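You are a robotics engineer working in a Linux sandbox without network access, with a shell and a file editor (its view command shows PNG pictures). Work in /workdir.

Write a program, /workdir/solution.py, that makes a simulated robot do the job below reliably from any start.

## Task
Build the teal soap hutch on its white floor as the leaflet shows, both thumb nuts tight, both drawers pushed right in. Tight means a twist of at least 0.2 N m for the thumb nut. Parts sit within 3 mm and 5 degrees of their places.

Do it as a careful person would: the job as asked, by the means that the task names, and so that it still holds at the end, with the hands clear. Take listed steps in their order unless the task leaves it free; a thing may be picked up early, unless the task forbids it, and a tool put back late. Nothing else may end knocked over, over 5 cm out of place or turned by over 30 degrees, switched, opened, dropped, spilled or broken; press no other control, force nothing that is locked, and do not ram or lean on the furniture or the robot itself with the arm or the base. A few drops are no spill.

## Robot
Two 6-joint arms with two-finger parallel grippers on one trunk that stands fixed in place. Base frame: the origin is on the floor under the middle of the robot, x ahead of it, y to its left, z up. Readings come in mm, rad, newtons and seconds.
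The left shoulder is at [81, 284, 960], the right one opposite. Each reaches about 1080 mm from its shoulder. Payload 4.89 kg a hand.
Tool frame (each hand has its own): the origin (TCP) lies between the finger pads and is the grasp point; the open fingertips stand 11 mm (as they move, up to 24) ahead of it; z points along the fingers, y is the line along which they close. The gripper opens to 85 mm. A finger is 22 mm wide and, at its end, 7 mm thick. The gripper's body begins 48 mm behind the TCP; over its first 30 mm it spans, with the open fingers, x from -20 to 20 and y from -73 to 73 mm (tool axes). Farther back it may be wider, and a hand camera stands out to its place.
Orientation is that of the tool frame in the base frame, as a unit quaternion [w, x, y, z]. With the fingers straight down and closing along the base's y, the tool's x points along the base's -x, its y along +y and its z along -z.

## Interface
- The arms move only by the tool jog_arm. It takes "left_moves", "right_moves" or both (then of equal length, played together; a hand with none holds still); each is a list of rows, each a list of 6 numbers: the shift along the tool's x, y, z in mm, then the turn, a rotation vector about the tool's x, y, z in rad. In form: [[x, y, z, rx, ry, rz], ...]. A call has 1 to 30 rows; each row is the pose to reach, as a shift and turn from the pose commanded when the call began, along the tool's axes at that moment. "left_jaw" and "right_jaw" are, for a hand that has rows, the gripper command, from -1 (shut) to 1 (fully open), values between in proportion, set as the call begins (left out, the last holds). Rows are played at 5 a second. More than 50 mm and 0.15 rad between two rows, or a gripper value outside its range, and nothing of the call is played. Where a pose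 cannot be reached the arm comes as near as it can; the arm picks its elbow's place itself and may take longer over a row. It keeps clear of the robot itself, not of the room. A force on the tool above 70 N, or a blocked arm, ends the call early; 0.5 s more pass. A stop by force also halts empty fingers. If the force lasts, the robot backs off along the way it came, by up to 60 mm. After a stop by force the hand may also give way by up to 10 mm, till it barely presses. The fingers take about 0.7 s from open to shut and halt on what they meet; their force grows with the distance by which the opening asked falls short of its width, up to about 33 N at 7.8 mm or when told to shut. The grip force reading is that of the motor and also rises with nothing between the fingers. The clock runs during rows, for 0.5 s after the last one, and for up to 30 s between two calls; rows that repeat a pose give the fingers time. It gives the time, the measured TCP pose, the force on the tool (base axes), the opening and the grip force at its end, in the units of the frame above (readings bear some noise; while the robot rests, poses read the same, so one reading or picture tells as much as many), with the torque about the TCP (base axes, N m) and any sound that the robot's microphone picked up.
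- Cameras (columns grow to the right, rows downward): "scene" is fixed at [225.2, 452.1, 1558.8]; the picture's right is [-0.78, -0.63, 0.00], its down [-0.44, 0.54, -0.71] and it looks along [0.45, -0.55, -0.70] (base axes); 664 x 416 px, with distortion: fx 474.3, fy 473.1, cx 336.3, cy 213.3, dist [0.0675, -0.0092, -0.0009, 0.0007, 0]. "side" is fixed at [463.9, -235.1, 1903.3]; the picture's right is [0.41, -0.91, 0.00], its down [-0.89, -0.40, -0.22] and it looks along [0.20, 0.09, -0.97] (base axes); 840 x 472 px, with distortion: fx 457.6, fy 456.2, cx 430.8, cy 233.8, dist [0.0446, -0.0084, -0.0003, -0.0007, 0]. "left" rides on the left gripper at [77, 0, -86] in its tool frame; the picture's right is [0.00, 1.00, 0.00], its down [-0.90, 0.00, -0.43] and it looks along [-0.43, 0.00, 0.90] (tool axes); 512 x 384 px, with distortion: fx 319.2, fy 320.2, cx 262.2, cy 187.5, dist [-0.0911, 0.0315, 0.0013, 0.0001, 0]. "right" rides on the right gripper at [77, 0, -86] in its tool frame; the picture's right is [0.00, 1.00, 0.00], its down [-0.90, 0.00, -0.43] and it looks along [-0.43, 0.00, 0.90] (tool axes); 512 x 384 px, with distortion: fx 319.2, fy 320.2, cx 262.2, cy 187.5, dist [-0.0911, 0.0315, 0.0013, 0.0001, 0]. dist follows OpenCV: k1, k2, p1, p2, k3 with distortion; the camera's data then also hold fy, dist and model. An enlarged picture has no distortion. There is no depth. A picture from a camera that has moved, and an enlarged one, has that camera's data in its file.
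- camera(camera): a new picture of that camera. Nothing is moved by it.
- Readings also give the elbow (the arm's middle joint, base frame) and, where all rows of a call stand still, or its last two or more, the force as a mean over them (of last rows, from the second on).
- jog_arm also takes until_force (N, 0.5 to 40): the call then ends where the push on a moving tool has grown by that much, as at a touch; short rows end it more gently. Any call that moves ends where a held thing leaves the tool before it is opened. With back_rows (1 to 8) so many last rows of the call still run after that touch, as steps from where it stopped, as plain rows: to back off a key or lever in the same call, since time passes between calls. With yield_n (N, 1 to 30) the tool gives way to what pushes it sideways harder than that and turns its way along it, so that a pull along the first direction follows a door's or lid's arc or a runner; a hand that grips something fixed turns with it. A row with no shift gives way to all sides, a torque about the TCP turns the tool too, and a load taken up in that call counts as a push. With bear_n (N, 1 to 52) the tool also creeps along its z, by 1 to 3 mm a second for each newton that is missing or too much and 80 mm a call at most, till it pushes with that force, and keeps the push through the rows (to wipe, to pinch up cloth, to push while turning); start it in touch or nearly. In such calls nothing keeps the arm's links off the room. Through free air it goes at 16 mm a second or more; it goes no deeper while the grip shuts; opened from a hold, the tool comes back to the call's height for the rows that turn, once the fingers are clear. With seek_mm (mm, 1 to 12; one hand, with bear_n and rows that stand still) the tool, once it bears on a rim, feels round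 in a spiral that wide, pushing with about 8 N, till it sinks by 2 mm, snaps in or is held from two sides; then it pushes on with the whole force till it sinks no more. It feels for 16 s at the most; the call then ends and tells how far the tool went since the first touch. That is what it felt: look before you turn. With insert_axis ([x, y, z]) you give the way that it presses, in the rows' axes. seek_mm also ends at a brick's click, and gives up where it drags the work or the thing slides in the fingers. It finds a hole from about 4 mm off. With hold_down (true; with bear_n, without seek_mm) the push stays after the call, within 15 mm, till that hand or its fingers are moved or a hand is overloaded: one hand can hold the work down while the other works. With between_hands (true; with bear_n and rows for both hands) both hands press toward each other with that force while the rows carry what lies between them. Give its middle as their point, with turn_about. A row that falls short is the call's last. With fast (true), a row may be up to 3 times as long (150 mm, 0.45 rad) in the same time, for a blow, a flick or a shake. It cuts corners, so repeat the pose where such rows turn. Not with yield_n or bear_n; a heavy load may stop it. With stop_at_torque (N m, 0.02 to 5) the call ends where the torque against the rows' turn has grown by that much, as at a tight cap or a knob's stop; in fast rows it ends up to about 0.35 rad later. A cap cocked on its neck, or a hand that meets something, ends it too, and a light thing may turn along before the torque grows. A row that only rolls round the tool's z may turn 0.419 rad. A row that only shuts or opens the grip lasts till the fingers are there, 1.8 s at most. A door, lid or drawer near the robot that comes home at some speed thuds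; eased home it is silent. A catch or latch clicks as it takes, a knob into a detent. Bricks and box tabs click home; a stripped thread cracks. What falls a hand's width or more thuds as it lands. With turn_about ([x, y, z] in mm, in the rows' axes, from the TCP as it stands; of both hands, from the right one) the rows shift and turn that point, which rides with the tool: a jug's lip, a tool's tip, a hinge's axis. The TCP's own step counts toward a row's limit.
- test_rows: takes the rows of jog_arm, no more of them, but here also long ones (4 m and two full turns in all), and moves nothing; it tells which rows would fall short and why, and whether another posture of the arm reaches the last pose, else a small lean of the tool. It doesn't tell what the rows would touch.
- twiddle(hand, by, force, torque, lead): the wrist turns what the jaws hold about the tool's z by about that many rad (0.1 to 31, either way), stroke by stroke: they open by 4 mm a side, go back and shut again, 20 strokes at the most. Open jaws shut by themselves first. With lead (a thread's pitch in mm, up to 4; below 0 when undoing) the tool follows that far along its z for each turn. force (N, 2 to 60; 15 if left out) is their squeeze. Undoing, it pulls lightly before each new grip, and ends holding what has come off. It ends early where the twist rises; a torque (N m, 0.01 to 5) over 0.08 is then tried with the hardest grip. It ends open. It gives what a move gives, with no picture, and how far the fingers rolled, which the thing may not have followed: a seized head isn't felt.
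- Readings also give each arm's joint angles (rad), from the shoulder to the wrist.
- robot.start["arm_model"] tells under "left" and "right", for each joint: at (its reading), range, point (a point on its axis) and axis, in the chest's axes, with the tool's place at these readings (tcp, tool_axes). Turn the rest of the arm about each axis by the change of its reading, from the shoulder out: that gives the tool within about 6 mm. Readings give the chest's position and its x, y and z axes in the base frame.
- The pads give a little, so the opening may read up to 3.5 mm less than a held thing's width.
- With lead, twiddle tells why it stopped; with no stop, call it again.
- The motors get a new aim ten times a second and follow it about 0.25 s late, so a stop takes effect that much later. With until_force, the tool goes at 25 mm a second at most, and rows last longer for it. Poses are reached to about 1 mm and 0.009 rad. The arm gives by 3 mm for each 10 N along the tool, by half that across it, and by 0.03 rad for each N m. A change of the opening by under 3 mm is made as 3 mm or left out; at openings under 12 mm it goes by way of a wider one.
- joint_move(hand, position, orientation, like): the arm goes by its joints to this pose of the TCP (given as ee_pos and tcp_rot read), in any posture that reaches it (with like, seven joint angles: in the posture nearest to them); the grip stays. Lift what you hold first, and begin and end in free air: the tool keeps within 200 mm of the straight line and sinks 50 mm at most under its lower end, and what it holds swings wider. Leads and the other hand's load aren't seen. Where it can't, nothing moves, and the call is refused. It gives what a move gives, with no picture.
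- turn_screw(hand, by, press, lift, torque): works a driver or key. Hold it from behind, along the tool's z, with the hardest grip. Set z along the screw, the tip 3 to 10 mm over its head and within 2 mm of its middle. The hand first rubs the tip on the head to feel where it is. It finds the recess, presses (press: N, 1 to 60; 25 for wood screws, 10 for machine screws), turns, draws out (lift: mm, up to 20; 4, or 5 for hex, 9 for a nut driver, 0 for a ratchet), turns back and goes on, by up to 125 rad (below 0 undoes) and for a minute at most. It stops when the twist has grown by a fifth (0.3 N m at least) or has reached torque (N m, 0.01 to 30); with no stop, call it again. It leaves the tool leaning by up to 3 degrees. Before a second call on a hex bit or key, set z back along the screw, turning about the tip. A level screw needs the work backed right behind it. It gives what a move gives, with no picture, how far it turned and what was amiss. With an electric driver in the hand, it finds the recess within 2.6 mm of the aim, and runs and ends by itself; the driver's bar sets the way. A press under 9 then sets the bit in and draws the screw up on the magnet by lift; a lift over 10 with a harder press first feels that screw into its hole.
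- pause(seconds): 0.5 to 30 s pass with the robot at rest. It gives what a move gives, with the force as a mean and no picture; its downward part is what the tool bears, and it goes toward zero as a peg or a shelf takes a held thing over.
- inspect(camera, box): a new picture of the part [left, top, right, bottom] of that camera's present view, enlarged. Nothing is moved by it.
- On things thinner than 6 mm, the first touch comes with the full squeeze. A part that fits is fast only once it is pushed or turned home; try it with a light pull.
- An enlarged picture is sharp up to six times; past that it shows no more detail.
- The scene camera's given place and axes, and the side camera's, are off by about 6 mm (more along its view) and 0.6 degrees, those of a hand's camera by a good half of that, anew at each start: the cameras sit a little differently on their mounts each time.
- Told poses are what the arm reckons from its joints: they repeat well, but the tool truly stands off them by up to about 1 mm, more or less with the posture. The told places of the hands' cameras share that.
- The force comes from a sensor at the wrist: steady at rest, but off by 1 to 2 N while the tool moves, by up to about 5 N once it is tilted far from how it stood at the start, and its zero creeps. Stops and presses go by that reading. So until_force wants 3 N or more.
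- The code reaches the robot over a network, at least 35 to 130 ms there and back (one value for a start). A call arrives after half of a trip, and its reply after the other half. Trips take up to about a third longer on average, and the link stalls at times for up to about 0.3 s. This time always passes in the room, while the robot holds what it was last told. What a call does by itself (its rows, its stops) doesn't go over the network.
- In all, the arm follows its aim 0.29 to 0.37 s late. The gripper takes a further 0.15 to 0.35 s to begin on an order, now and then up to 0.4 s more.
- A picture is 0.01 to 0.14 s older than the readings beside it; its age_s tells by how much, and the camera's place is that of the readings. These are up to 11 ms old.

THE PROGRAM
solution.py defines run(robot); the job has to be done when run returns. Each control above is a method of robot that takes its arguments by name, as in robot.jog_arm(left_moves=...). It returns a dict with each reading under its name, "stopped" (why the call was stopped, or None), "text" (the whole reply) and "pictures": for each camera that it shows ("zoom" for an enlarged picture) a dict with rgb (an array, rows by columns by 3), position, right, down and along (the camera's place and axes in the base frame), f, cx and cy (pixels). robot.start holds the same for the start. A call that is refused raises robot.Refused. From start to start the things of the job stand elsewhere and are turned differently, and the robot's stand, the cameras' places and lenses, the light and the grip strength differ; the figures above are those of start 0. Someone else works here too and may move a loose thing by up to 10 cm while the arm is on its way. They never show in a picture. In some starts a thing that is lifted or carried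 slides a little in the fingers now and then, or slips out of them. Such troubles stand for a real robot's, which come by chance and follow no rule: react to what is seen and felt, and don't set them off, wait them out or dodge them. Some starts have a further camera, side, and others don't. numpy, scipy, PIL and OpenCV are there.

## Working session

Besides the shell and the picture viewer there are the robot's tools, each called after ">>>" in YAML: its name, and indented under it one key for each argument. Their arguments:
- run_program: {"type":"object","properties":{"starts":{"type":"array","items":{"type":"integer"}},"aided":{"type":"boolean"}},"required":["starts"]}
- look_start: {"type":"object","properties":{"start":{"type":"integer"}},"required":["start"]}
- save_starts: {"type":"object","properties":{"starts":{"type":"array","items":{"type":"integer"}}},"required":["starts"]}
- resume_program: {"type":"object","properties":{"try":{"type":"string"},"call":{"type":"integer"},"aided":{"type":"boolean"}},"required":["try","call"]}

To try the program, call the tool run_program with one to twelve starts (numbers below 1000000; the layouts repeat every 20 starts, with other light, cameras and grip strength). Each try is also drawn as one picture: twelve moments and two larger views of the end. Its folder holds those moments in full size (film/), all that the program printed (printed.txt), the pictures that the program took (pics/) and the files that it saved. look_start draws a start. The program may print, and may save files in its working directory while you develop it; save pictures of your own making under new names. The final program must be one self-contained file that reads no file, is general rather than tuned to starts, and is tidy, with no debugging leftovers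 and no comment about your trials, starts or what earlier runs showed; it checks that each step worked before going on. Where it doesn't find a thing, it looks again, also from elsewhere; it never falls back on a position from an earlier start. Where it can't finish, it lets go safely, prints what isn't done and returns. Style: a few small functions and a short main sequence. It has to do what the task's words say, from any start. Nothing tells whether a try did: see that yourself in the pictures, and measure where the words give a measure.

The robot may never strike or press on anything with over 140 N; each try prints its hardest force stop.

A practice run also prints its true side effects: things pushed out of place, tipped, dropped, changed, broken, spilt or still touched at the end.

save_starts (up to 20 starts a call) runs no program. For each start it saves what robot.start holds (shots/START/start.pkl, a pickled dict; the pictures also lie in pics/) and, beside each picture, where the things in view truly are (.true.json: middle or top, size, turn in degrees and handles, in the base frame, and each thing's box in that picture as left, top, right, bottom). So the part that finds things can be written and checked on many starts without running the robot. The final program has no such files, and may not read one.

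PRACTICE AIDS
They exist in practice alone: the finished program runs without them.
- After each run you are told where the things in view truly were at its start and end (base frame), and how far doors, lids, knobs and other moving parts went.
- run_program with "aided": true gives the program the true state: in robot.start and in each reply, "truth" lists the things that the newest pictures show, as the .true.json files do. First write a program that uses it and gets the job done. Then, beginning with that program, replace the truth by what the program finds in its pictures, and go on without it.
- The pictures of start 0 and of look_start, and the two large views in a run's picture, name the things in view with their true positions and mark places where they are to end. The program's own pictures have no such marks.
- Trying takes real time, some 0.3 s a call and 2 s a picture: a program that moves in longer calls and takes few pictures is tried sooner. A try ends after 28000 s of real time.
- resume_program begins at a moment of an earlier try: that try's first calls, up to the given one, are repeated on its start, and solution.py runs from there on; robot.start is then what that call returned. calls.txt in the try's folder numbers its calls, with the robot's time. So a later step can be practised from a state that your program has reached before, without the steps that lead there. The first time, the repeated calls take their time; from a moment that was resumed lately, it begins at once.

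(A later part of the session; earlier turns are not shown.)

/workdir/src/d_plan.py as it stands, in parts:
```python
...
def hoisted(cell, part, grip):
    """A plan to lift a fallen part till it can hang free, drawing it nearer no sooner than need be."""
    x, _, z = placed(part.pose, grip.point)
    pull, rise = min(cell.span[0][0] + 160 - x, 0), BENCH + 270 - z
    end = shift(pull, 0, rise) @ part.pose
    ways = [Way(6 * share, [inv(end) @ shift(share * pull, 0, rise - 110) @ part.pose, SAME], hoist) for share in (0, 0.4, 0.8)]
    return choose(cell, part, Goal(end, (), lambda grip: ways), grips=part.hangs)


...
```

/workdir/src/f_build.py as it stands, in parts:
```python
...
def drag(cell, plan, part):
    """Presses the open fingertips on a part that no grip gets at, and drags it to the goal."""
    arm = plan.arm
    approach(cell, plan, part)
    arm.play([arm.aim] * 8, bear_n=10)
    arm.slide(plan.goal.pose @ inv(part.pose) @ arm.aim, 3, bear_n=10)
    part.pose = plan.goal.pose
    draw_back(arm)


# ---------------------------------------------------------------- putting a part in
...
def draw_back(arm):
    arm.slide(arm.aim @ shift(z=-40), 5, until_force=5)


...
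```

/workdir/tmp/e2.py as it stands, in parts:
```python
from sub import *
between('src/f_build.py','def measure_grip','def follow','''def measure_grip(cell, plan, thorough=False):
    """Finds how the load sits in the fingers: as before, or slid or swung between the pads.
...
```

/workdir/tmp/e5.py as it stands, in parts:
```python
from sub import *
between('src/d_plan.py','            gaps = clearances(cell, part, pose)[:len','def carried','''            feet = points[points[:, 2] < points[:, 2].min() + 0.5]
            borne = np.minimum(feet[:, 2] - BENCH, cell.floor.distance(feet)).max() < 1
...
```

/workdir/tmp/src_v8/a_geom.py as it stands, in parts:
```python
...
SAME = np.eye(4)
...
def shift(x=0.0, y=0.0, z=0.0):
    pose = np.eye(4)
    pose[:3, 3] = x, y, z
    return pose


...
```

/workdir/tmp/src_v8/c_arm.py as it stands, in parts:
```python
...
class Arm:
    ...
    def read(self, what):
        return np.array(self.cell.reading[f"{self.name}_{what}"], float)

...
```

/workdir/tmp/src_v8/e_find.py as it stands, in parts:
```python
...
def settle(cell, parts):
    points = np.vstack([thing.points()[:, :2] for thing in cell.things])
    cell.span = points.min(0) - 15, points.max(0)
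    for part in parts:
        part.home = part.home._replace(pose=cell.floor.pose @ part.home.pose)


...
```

```bash
cd /workdir; python - <<'E'
def sub(p,a,b):
    s=open(p).read(); assert s.count(a)==1,(p,a,s.count(a)); open(p,'w').write(s.replace(a,b))
sub('src/d_plan.py','''shift(share * pull, 0, rise - 110) @ part.pose, SAME], hoist) for share in (0, 0.4, 0.8)]''','''shift(share * pull, 0, rise - 45) @ part.pose, SAME], hoist) for share in (0, 0.3, 0.6, 1)]''')
E
python build.py dev; cd tmp; (OMP_NUM_THREADS=1 PYTHONHASHSEED=1 python mock.py 7 > m.txt 2>&1 &) ; cd ..; sed -n '1,/^class Thing/p' src/a_geom.py; cat src/b2_search.py src/e_find.py
```

```text
1923 lines
"""Builds the soap hutch in the leaflet's order, guided by the two hand cameras.

Lengths are in mm and poses are 4 x 4 matrices in the base frame. A part's own axes are those
that it has in the finished hutch: x to the back, y to the left, z up.
"""
import collections
import contextlib
import copy
import functools
import itertools

import cv2
import numpy as np
from scipy.linalg import eigh
from scipy.spatial.distance import cdist
from scipy.spatial.transform import Rotation

X, Y, Z = np.eye(3)
SAME = np.eye(4)
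BENCH = 740.0


class Failure(Exception):
    """What ends the job."""


class Trouble(Failure):
    """A step that did not work, but may be tried again."""


class Blocked(Trouble):
    """A move through free air that did not get there."""


# ---------------------------------------------------------------- poses

def shift(x=0.0, y=0.0, z=0.0):
    pose = np.eye(4)
    pose[:3, 3] = x, y, z
    return pose


def twist(step):
    """The pose that shifts by step[:3] and turns by the rotation vector step[3:]."""
    pose = shift(*step[:3])
    pose[:3, :3] = cv2.Rodrigues(np.array(step[3:], float))[0]
    return pose


def turn(axis, degrees):
    pose = np.eye(4)
    pose[:3, :3] = cv2.Rodrigues(axis * np.radians(degrees))[0]
    return pose


def turn_at(point, axis, degrees):
    return shift(*point) @ turn(axis, degrees) @ inv(shift(*point))


def fingers_down(yaw, tilt):
    """The tool with its fingers down, tilted forward about the line along which they close."""
    return turn(Z, yaw) @ turn(Y, 180 - tilt)


def inv(pose):
    return np.linalg.inv(pose)


def step_between(a, b):
    """The shift and turn that lead from pose a to pose b, along the axes of a."""
    way = inv(a) @ b
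    return np.r_[way[:3, 3], Rotation.from_matrix(way[:3, :3]).as_rotvec()]


def apart(a, b):
    """How far two poses lie apart, in mm and degrees."""
    step = step_between(a, b)
    return np.linalg.norm(step[:3]), np.degrees(np.linalg.norm(step[3:]))


def placed(pose, points):
    return np.asarray(points) @ pose[:3, :3].T + pose[:3, 3]


def unit(v):
    return v / np.maximum(np.linalg.norm(v, axis=-1, keepdims=True), 1e-9)


# ---------------------------------------------------------------- shapes

def loft(colour, outlines, axis, levels):
    """The faces and edges of a solid that has these outlines at rising levels along the axis 0, 1 or 2."""
    rings = np.array([np.insert(np.array(outline, float), axis, level, 1) for outline, level in zip(outlines, levels)])
    up = np.eye(3)[axis]
    if np.cross(rings[0], np.roll(rings[0], -1, 0)).sum(0) @ up < 0:
        rings = rings[:, ::-1]
    ahead = np.roll(rings, -1, 1)
    sides = unit(np.cross(ahead[:-1] - rings[:-1], rings[1:] - rings[:-1]))
    normals = np.concatenate([[sides[0] * 0 - up], sides, [sides[0] * 0 + up]])
    faces, edges = [(rings[0], -up, colour, False), (rings[-1], up, colour, False)], []
    for k, i in np.ndindex(rings.shape[:2]):
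        edges.append((rings[k, i], ahead[k, i], normals[k, i], normals[k + 1, i]))
        if k < len(sides):
            rounded = max(sides[k, i] @ sides[k, i - 1], sides[k, i] @ sides[k, (i + 1) % len(rings[k])]) > 0.8
            faces.append((np.array([rings[k, i], ahead[k, i], ahead[k + 1, i], rings[k + 1, i]]), sides[k, i], colour, rounded))
            edges.append((rings[k, i], rings[k + 1, i], sides[k, i - 1], sides[k, i]))
    return faces, edges


def prism(colour, outline, axis, low, high):
    return loft(colour, [outline] * 2, axis, sorted((low, high)))


def box(colour, xs, ys, zs):
    return prism(colour, [(xs[0], ys[0]), (xs[1], ys[0]), (xs[1], ys[1]), (xs[0], ys[1])], 2, *zs)


def arc(centre, radius, start, end, count):
    angles = np.radians(np.linspace(start, end, count))
    return list(np.c_[np.cos(angles), np.sin(angles)] * radius + centre)


def peg(colour, centre, width, axis, low, high):
    return prism(colour, arc(centre, width / 2, 0, 342, 20), axis, low, high)


def turned(colour, centre, widths, levels):
    return loft(colour, [arc(centre, width / 2, 0, 342, 20) for width in widths], 2, levels)


def unmarked(solid):
    """A solid that hides and bars things, but whose own edges are not looked for."""
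    faces, edges = solid
    return faces, [(a, b, 0 * a, 0 * b) for a, b, _, _ in edges]


def moved(pose, solids):
    axes = pose[:3, :3]
    return [([(placed(pose, corners), axes @ normal, *look) for corners, normal, *look in faces],
             [(*placed(pose, (a, b)), axes @ one, axes @ other) for a, b, one, other in edges]) for faces, edges in solids]


def both(size):
    return -size / 2, size / 2


class Thing:

# ---------------------------------------------------------------- searching the bench

CELL = 4.0
AREA_LOW, AREA_CELLS = np.array([440.0, -1020.0]), np.array([200, 430])


class Survey:
    """The colour slopes that several pictures agree on, in level planes over the bench.

    What the known things hide is left out, and so are their own edges and what has not changed.
    """

    def __init__(self, pictures, known):
        self.pictures, self.planes, self.sources = pictures, {}, []
        for picture in pictures:
            near, look, _ = render(picture, known)
            near[(look != np.roll(look, 1, 0)) | (look != np.roll(look, 1, 1))] = 1
            near[cv2.dilate(np.uint8(picture.fresh), np.ones((13, 13))) == 0] = 1
            lab = cv2.GaussianBlur(picture.lab, (0, 0), picture.f / 330) * np.float32([0.5, 1, 1])
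            self.sources.append(np.dstack([lab, cv2.dilate(near, np.ones((3, 3)))]))

    def plane(self, height):
        level = round(height / 5)
        if level not in self.planes:
            xs, ys = np.meshgrid(*(AREA_LOW[k] + CELL * np.arange(AREA_CELLS[k]) for k in (0, 1)), indexing="ij")
            total, count = 0, 0
            for picture, source in zip(self.pictures, self.sources):
                pixels, depth = picture.project(np.dstack([xs, ys, np.full_like(xs, 5 * level)]))
                view = cv2.remap(source, pixels.astype(np.float32), None, cv2.INTER_LINEAR, borderValue=(0, 0, 0, 1))
                seen = cv2.erode(np.uint8(view[..., 3] * np.maximum(depth - 8, 10) < 1), np.ones((3, 3)))
                slope = np.dstack(np.gradient(view[..., :3], axis=(0, 1))).transpose(2, 0, 1)
                total, count = total + seen * slope / (np.linalg.norm(slope, axis=0) + 3), count + seen
            self.planes[level] = np.float32(total / (count + 1.0))
        return self.planes[level]

    def match(self, thing, pose):
        """For every cell of the bench, how well the thing would fit there, lying as in pose."""
        eye = shift(-300, 0, pose[2, 3] + 470) @ turn(Y, 147) @ turn(Z, -90)
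        model = Picture(dict(f=400, cx=160, cy=160, rgb=np.zeros((320, 320, 3)), position=eye[:3, 3],
                             right=eye[:3, 0], down=eye[:3, 1], along=eye[:3, 2]), SAME)
        ghost = thing.at(pose)
        points, _, across, step, _ = outline(model, ghost, render(model, [ghost]))
        way = unit(leverage(model, points, across, SAME)[:, :2])
        weights = np.float32(way[:, :, None] * unit(step * [0.5, 1, 1])[:, None]).reshape(-1, 6)
        chosen = np.flatnonzero(step.any(1))
        chosen, inner = chosen[::len(chosen) // 90 + 1], AREA_CELLS - 90
        score = np.zeros(inner, np.float32)
        for k in chosen:
            i, j = np.round(points[k, :2] / CELL).astype(int).clip(-45, 45) + 45
            score += np.einsum("c,cij->ij", weights[k], self.plane(points[k, 2])[:, i:i + inner[0], j:j + inner[1]])
        return score / max(len(chosen), 1)

    def guesses(self, thing, lies):
        """The likeliest poses of a thing, out of all places and the given ways to lie."""
        lies, scores = np.array(lies), np.array([self.match(thing, lie) for lie in lies])
        for _ in range(400):
            k, i, j = np.unravel_index(scores.argmax(), scores.shape)
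            yield shift(*(AREA_LOW + CELL * (np.array([i, j]) + 45))) @ lies[k]
            alike = (np.abs(lies - lies[k]) < [0.55, 0.55, 0.55, 12]).all((1, 2))
            scores[alike, max(i - 5, 0):i + 6, max(j - 5, 0):j + 7] = -1


def stain(picture, thing, known):
    """Gives, for points, how much the picture speaks for the thing being there: a large one shows by those
    of its colours that nothing known accounts for, a small one by a small change."""
    near, _, expected = render(picture, known)
    if thing.small:
        spot, around = (cv2.GaussianBlur(np.float32(picture.fresh), (0, 0), blur) for blur in (1.5, 10))
        twins = render(picture, [other for other in known if other.name == thing.name])[0]
        votes = (spot - 2 * around).clip(0) * (cv2.dilate(twins, np.ones((13, 13))) == 0)
    else:
        colours = np.array([LAB[colour] for colour in {face[2] for face in thing.faces} & {"white", "teal"}])
        shown, expected = (hue(lab.reshape(-1, 3)).reshape(near.shape) for lab in (picture.lab, expected))
        mine = np.isin(shown, hue(colours)) & (picture.lab[..., 0] > 18)
        votes = cv2.GaussianBlur(np.where(mine, shown != expected, -1).astype(np.float32), (0, 0), 2)
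    votes[[0, -1]] = votes[:, [0, -1]] = 0

    def vote(points):
        pixels, depth = picture.project(points)
        u, v = np.moveaxis(pixels.clip(0, picture.size - 1).astype(int), -1, 0)
        return np.where(points[..., 2] < BENCH - 4, -2, votes[v, u] * (near[v, u] * (depth - 10) < 1)).mean(-1)
    return vote


def tumbled(pictures, thing, known, bounds):
    """The poses, turned anyhow, that the pictures speak for the most."""
    random, middle, size = np.random.default_rng(0), thing.dots.mean(0), np.ptp(thing.dots, axis=0)
    dots = (random.choice(thing.dots, 150) - middle) * np.sqrt(random.uniform(0.3, 1.1, (150, 1)))
    votes = {picture: stain(picture, thing, known) for picture in pictures}

    def cover(places, axes):
        points = dots @ axes.swapaxes(-1, -2) + places[..., None, :]
        sights = (np.einsum("...i,...ij->...j", unit(places - picture.pose[:3, 3]), axes) for picture in pictures)
        return sum(vote(points) * (np.abs(sight) @ (1 / size)) for vote, sight in zip(votes.values(), sights))

    places = random.uniform(*bounds, (30000, 3))
    axes = Rotation.random(len(places), random).as_matrix()
    keep = np.argsort(-cover(places, axes))[:300]
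    places, axes = places[keep], axes[keep]
    for scale in np.geomspace(1, 0.04, 25):
        steps = random.normal(size=(len(places), 30, 6)) * scale * (np.arange(30) > 0)[:, None]
        places = places[:, None] + 40 * steps[..., :3]
        axes = Rotation.from_rotvec(0.6 * steps[..., 3:].reshape(-1, 3)).as_matrix().reshape(-1, 30, 3, 3) @ axes[:, None]
        covers = cover(places, axes)
        keep = np.argsort(-covers.max(1))[:round(300 if thing.small else 60 + 240 * scale)]
        places, axes = (tried[keep, covers[keep].argmax(1)] for tried in (places, axes))
    poses = []
    for place, rotation in zip(places, Rotation.from_matrix(axes).as_rotvec()):
        pose = twist(np.r_[place, rotation]) @ shift(*-middle)
        if all(offset(thing.at(pose), other) > 20 + thing.size / 12 for other in poses[:20]):
            poses.append(pose)
    return poses


# ---------------------------------------------------------------- finding the parts

LYING = np.array([4, 4, 0.3, 1e-4, 1e-4, 0.04])
LEVELS = (0, 8, 17, FLOOR_TOP + 69, FLOOR_TOP + CHEEK_HEIGHT + 15)  # of the bench and of the parts that things can fall on
SEEN = 0.4  # the likeness from which a thing counts as found
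STILL_THERE = 0.28  # that which will do where it is expected
SURE = 0.6  # and that at which a search ends at once
OVERVIEWS = [(613, 12, ((330, -260), (30, -560))), (720, -4, ((430, -130), (170, -430))), (520, 20, ((230, -330), (-70, -630)))]


def overview(cell, number):
    """Takes pictures of the whole bench, from one of a few sets of places."""
    x, tilt, pairs = OVERVIEWS[number]
    for places in pairs:
        for arm, y in sorted(zip(cell.arms, places), key=lambda pair: -abs(pair[1])):
            arm.travel(shift(x, y, BENCH + 420) @ fingers_down(0, tilt), WIDE)
        for arm in cell.arms:
            picture = arm.snap()
            cell.shots[arm].append(picture)
            if cell.first_shots.setdefault((arm, places), picture) is not picture:
                picture.compare(cell.first_shots[arm, places])


def look_round(cell, thing, enlarged=False, arm=None):
    """Pictures of a thing and what stands round it, from several sides, by the nearer arm if none is named."""
    arm, pictures = arm or min(cell.arms, key=lambda arm: abs(arm.shoulder[1, 3] - thing.pose[1, 3])), []
    arm.other.park()
    for yaw, pitch, distance in ((0, 25, 260), (70, 50, 340), (0, 55, 420), (-70, 50, 340)):
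        arm.watch(placed(thing.pose, thing.corners), fingers_down(yaw, pitch)[:3, 2], distance)
        pictures.append(arm.snap(surroundings(thing, [thing.pose]), thing.detail) if enlarged else arm.snap())
    return pictures


def surroundings(thing, poses):
    """Points that a picture has to hold to show a thing in these poses with what is next to it."""
    rim = thing.corners + 15 * np.sign(thing.corners - thing.corners.mean(0))
    return np.vstack([placed(pose, rim) for pose in poses])


def clearances(cell, thing, pose):
    """How far the thing's points, in this pose, would be from the bench and all other things; below 0 they are inside."""
    points = placed(pose, np.vstack([thing.dots, thing.boxes.mean(1)]))
    return np.min([points[:, 2] - BENCH, *(other.distance(points) for other in cell.others(thing) + cell.fences)], axis=0)


def plausible(cell, thing, poses, count):
    """The first of these poses at which the thing would be near the others and rest on something."""
    low, high = cell.span[0] - (45, 120), cell.span[1] + (0, 120)
    poses = (pose for pose in poses if (low < pose[:2, 3]).all() and (pose[:2, 3] < high).all())
    return list(itertools.islice((pose for pose in poses if -5 < clearances(cell, thing, pose).min() < 7), count))


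def best_first(options):
    return sorted(options, key=lambda option: -option[0])


def find(cell, thing, lies):
    """Finds a thing in the pictures so far, or else in further ones from elsewhere."""
    for number in (1, 2, None):
        survey = Survey(sum(cell.shots.values(), []), cell.things)
        options = best_first(likeness(survey.pictures, thing.at(pose), cell.things, LYING, wobble=(1.5, 0.004))
                             for pose in plausible(cell, thing, survey.guesses(thing, lies), 5))
        if options and options[0][0] > SEEN:
            thing.pose = options[0][1]
            return cell.things.append(thing)
        if number:
            overview(cell, number)
    raise Failure(f"the {thing.name} was not found")


def find_rack(cell, rack, lies, slots):
    """Finds a rack by its looks together with those of the parts in its slots."""
    loaded = Thing(rack.name, rack.solids + [solid for part, slot in slots.items() for solid in moved(slot, part.solids)])
    find(cell, loaded, lies)
    for thing, slot in {rack: SAME, **slots}.items():
        thing.pose = loaded.pose @ slot
    cell.things[-1:] = rack, *slots


def calibrate(cell, arm):
    """Finds how the camera sits on its hand, and with that more exactly where the things are."""
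    spreads = {thing: LYING / 3 for thing in cell.things}
    arm.mount = arm.mount @ fit(cell.shots[arm], [], spreads, wobble=(0.3, 0.0007), mount=(3, 0.006))[1]


def deal_out(parts):
    """Parts that are alike keep their order from right to left."""
    poses = sorted((part.pose for part in parts), key=lambda pose: pose[1, 3])
    for part, pose in zip(sorted(parts, key=lambda part: part.home.pose[1, 3]), poses):
        part.pose = pose


def find_all(cell, parts):
    """Finds the floor and all parts, the large ones first."""
    dowels, (right, left, back, board, bar, top), nuts, drawers = parts[:4], parts[4:10], parts[10:12], parts[12:]
    overview(cell, 0)
    find(cell, cell.floor, flat())
    cell.fences = [Thing("leaflet", [box("white", (200, 400), both(1400), (0, 280))], cell.floor.pose)]
    for arm in cell.arms:
        calibrate(cell, arm)
    for part in (top, board, *drawers):
        find(cell, part, part.lies)
    find_rack(cell, Thing("comb", comb_shape()), flat(5), {right: SAME, left: shift(0, 70), back: shift(5, 135.5) @ turn(Z, 90)})
    cell.unseen = []
    for arm, middle in zip(cell.arms, (right, cell.floor)):
        cell.shots[arm] += look_round(cell, middle, arm=arm)
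        for _ in range(2):
            calibrate(cell, arm)
    for part in nuts:
        find(cell, part, part.lies)
    find_rack(cell, Thing("rests", rests_shape()), flat(29, 3, 180), {bar: SAME})
    find_rack(cell, Thing("dowel strip", strip_shape()), flat(5, span=180), {part: shift(0, y) for part, y in zip(dowels, PEGS)})
    for alike in (dowels, nuts, drawers):
        deal_out(alike)
    settle(cell, parts)


def settle(cell, parts):
    points = np.vstack([thing.points()[:, :2] for thing in cell.things])
    cell.span = points.min(0) - 15, points.max(0)
    for part in parts:
        part.home = part.home._replace(pose=cell.floor.pose @ part.home.pose)


# ---------------------------------------------------------------- finding a part again

def refit(cell, pictures, part, pose, wobble):
    """Fits a part that may lie aslant. An upright pose is a little likelier, one in the air or inside things much less so."""
    spread = np.repeat([5, max(0.07, 8 / part.size)], 3)
    for scale in (1, 0.4):
        score, pose = likeness(pictures, part.at(pose), cell.others(part), spread * scale, wobble=wobble)
    pose = max((pose @ alike for alike in part.alike), key=lambda pose: round(pose[2, 2], 1))
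    gaps, sunk = clearances(cell, part, pose), BENCH - placed(pose, part.dots)[:, 2].min()
    amiss = max(gaps.min() - 6, -gaps.min() - 2 - part.sinks * pose[2, 2] ** 2, sunk - 1, 0)
    twin = any(other.name == part.name and offset(other, pose) < part.size / 2 for other in cell.others(part))
    score += pose[2, 2] * (0.03 if part.small or pose[2, 2] > 0 else 0.12)
    return (score - 0.05 * amiss) * (not twin and (gaps < 1.5).mean() < 0.8), pose


def suspects(cell, part, hunches):
    """Poses at which a lost part may lie, each with how well it fits there; the best come first."""
    survey = Survey(sum(cell.shots.values(), []), cell.others(part))
    falls = [shift(z=BENCH + level) @ fall for level in LEVELS for fall in part.falls]
    poses = plausible(cell, part, survey.guesses(part, part.lies), 3)
    poses += plausible(cell, part, survey.guesses(part, falls), 10) if falls else []
    if part.small or not falls:
        bounds = (*cell.span[0] - 50, BENCH), (*cell.span[1] + 50, BENCH + 250)
        anyhow = tumbled(survey.pictures, part, cell.others(part) + cell.fences, bounds)
        poses += plausible(cell, part, anyhow, 6) if part.small else anyhow[:12]
    options = [refit(cell, survey.pictures, part, pose, (1.5, 0.004)) for pose in hunches + poses]
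    return best_first((score * (1 if k < len(hunches) else 0.4 + 0.6 * fresh_share(survey.pictures, part.at(pose))), pose)
                      for k, (score, pose) in enumerate(options))


def close_look(cell, part):
    """Fits a suspect from close by; a small part is tried in each way that it can lie."""
    pictures, middle = look_round(cell, part, True), part.corners.mean(0)
    poses = [shift(*placed(part.pose, middle) - placed(fall, middle)) @ fall for fall in part.falls if part.small]
    return best_first(refit(cell, pictures, part, pose, (0.7, 0.001)) for pose in [part.pose, *poses])[0]


def search(cell, part, origin):
    """Finds a part that has been moved or has fallen since it lay at origin."""
    cell.shots, last, found = {arm: [] for arm in cell.arms}, part.pose, [(0, part.pose)]
    for number in range(len(OVERVIEWS)):
        overview(cell, number)
        if number == 1:
            cell.shots[None] = look_round(cell, part.at(shift(*last[:2, 3], BENCH)))
        for score, part.pose in suspects(cell, part, [origin, last, part.home.pose])[:2]:
            if score > STILL_THERE and found[0][0] < SURE:
                found = best_first([*found, close_look(cell, part)])
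        score, part.pose = found[0]
        if score > SURE - 0.07 * number:
            return
    raise Failure(f"the {part.name} was not found again")
```

```bash
cd /workdir; python - <<'E'
def sub(p,a,b):
    s=open(p).read(); assert s.count(a)==1,(p,a,s.count(a)); open(p,'w').write(s.replace(a,b))
sub('src/e_find.py','''def settle(cell, parts):
''','''def settle(cell, parts):
    """Notes the stretch of bench that the things take up, and where each part belongs."""
''')
sub('src/f_build.py','''            part.pose = plan.goal.pose
            draw_back(arm)
            return True
        angle''','''            print(f"The thumb nut is tight: it took {twists[-1]:.2f} N m.")
            part.pose = plan.goal.pose
            draw_back(arm)
            return True
        angle''')
E
sleep 200; tail -3 tmp/m.txt | cut -c1-600; head -5 runs/033_start243/calls.txt | cut -c1-300; cat build.py
```

```text
                                                                                                                                                                                                                                                                                                                                                                                                                                                                                                                                                                                                                        
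0#26:0.1 1#49:0.4 2#74:0.2 3#99:0.3 4#123:0.9 5#147:0.5 6#171:0.3 7#211:0.8 8#238:0.3 9#261:1.1 10#286:0.0 11#325:0.0 12#364:0.0 13#392:0.0 end #420 |  real 182s
TRUE [0.0, 0.0, 0.0, 0.0, 0.0, 0.0, 0.0, 0.0, 0.0, 0.0, 0.0, 0.0, 0.0, 0.0]
1 1.6 s jog_arm
2 3.4 s jog_arm
3 3.5 s inspect
4 3.6 s inspect
5 6.4 s jog_arm
#!/usr/bin/env python
# build.py final | dev [upto] [run_dir k] [extra.py]
import sys,glob,json,pickle,base64
fs=sorted([f for f in glob.glob('/workdir/src/*.py') if 'zdev' not in f],key=lambda f:f.replace('_','0'))
s=''.join(open(f).read() for f in fs)
if sys.argv[1]=='dev':
    a=[x for x in sys.argv[2:] if not x.endswith('.py')]; upto=int(a[0]) if a else 14; st=''
    if len(a)>1:
        st=json.load(open(glob.glob(f'/workdir/runs/{a[1]}/**/state{a[2]}.json',recursive=True)[0])); print('resume at call',pickle.loads(base64.b64decode(st))['n'])
    s+=f'\nSTATE={st!r}\nUPTO={upto}\nPAD=45\n'+open('/workdir/src/zdev.py').read()
    for x in sys.argv[2:]:
        if x.endswith('.py'): s+='\n'+open(x).read()
compile(s,'solution.py','exec'); open('/workdir/solution.py','w').write(s); print(len(s.splitlines()),'lines')
```

```bash
cd /workdir; python build.py final; cp solution.py tmp/final_v9.py; cp -r src tmp/src_v9; python -c "import runpy; runpy.run_path('solution.py')"; grep -n 'print(' solution.py
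```

```text
1790 lines
1697:            print(f"The thumb nut is tight: it took {twists[-1]:.2f} N m.")
1759:            print(f"Trying again: {trouble}.")
1788:        print(f"Stopped: {failure}. Not done:", ", ".join(part.name for part in parts if part not in cell.hutch))
```

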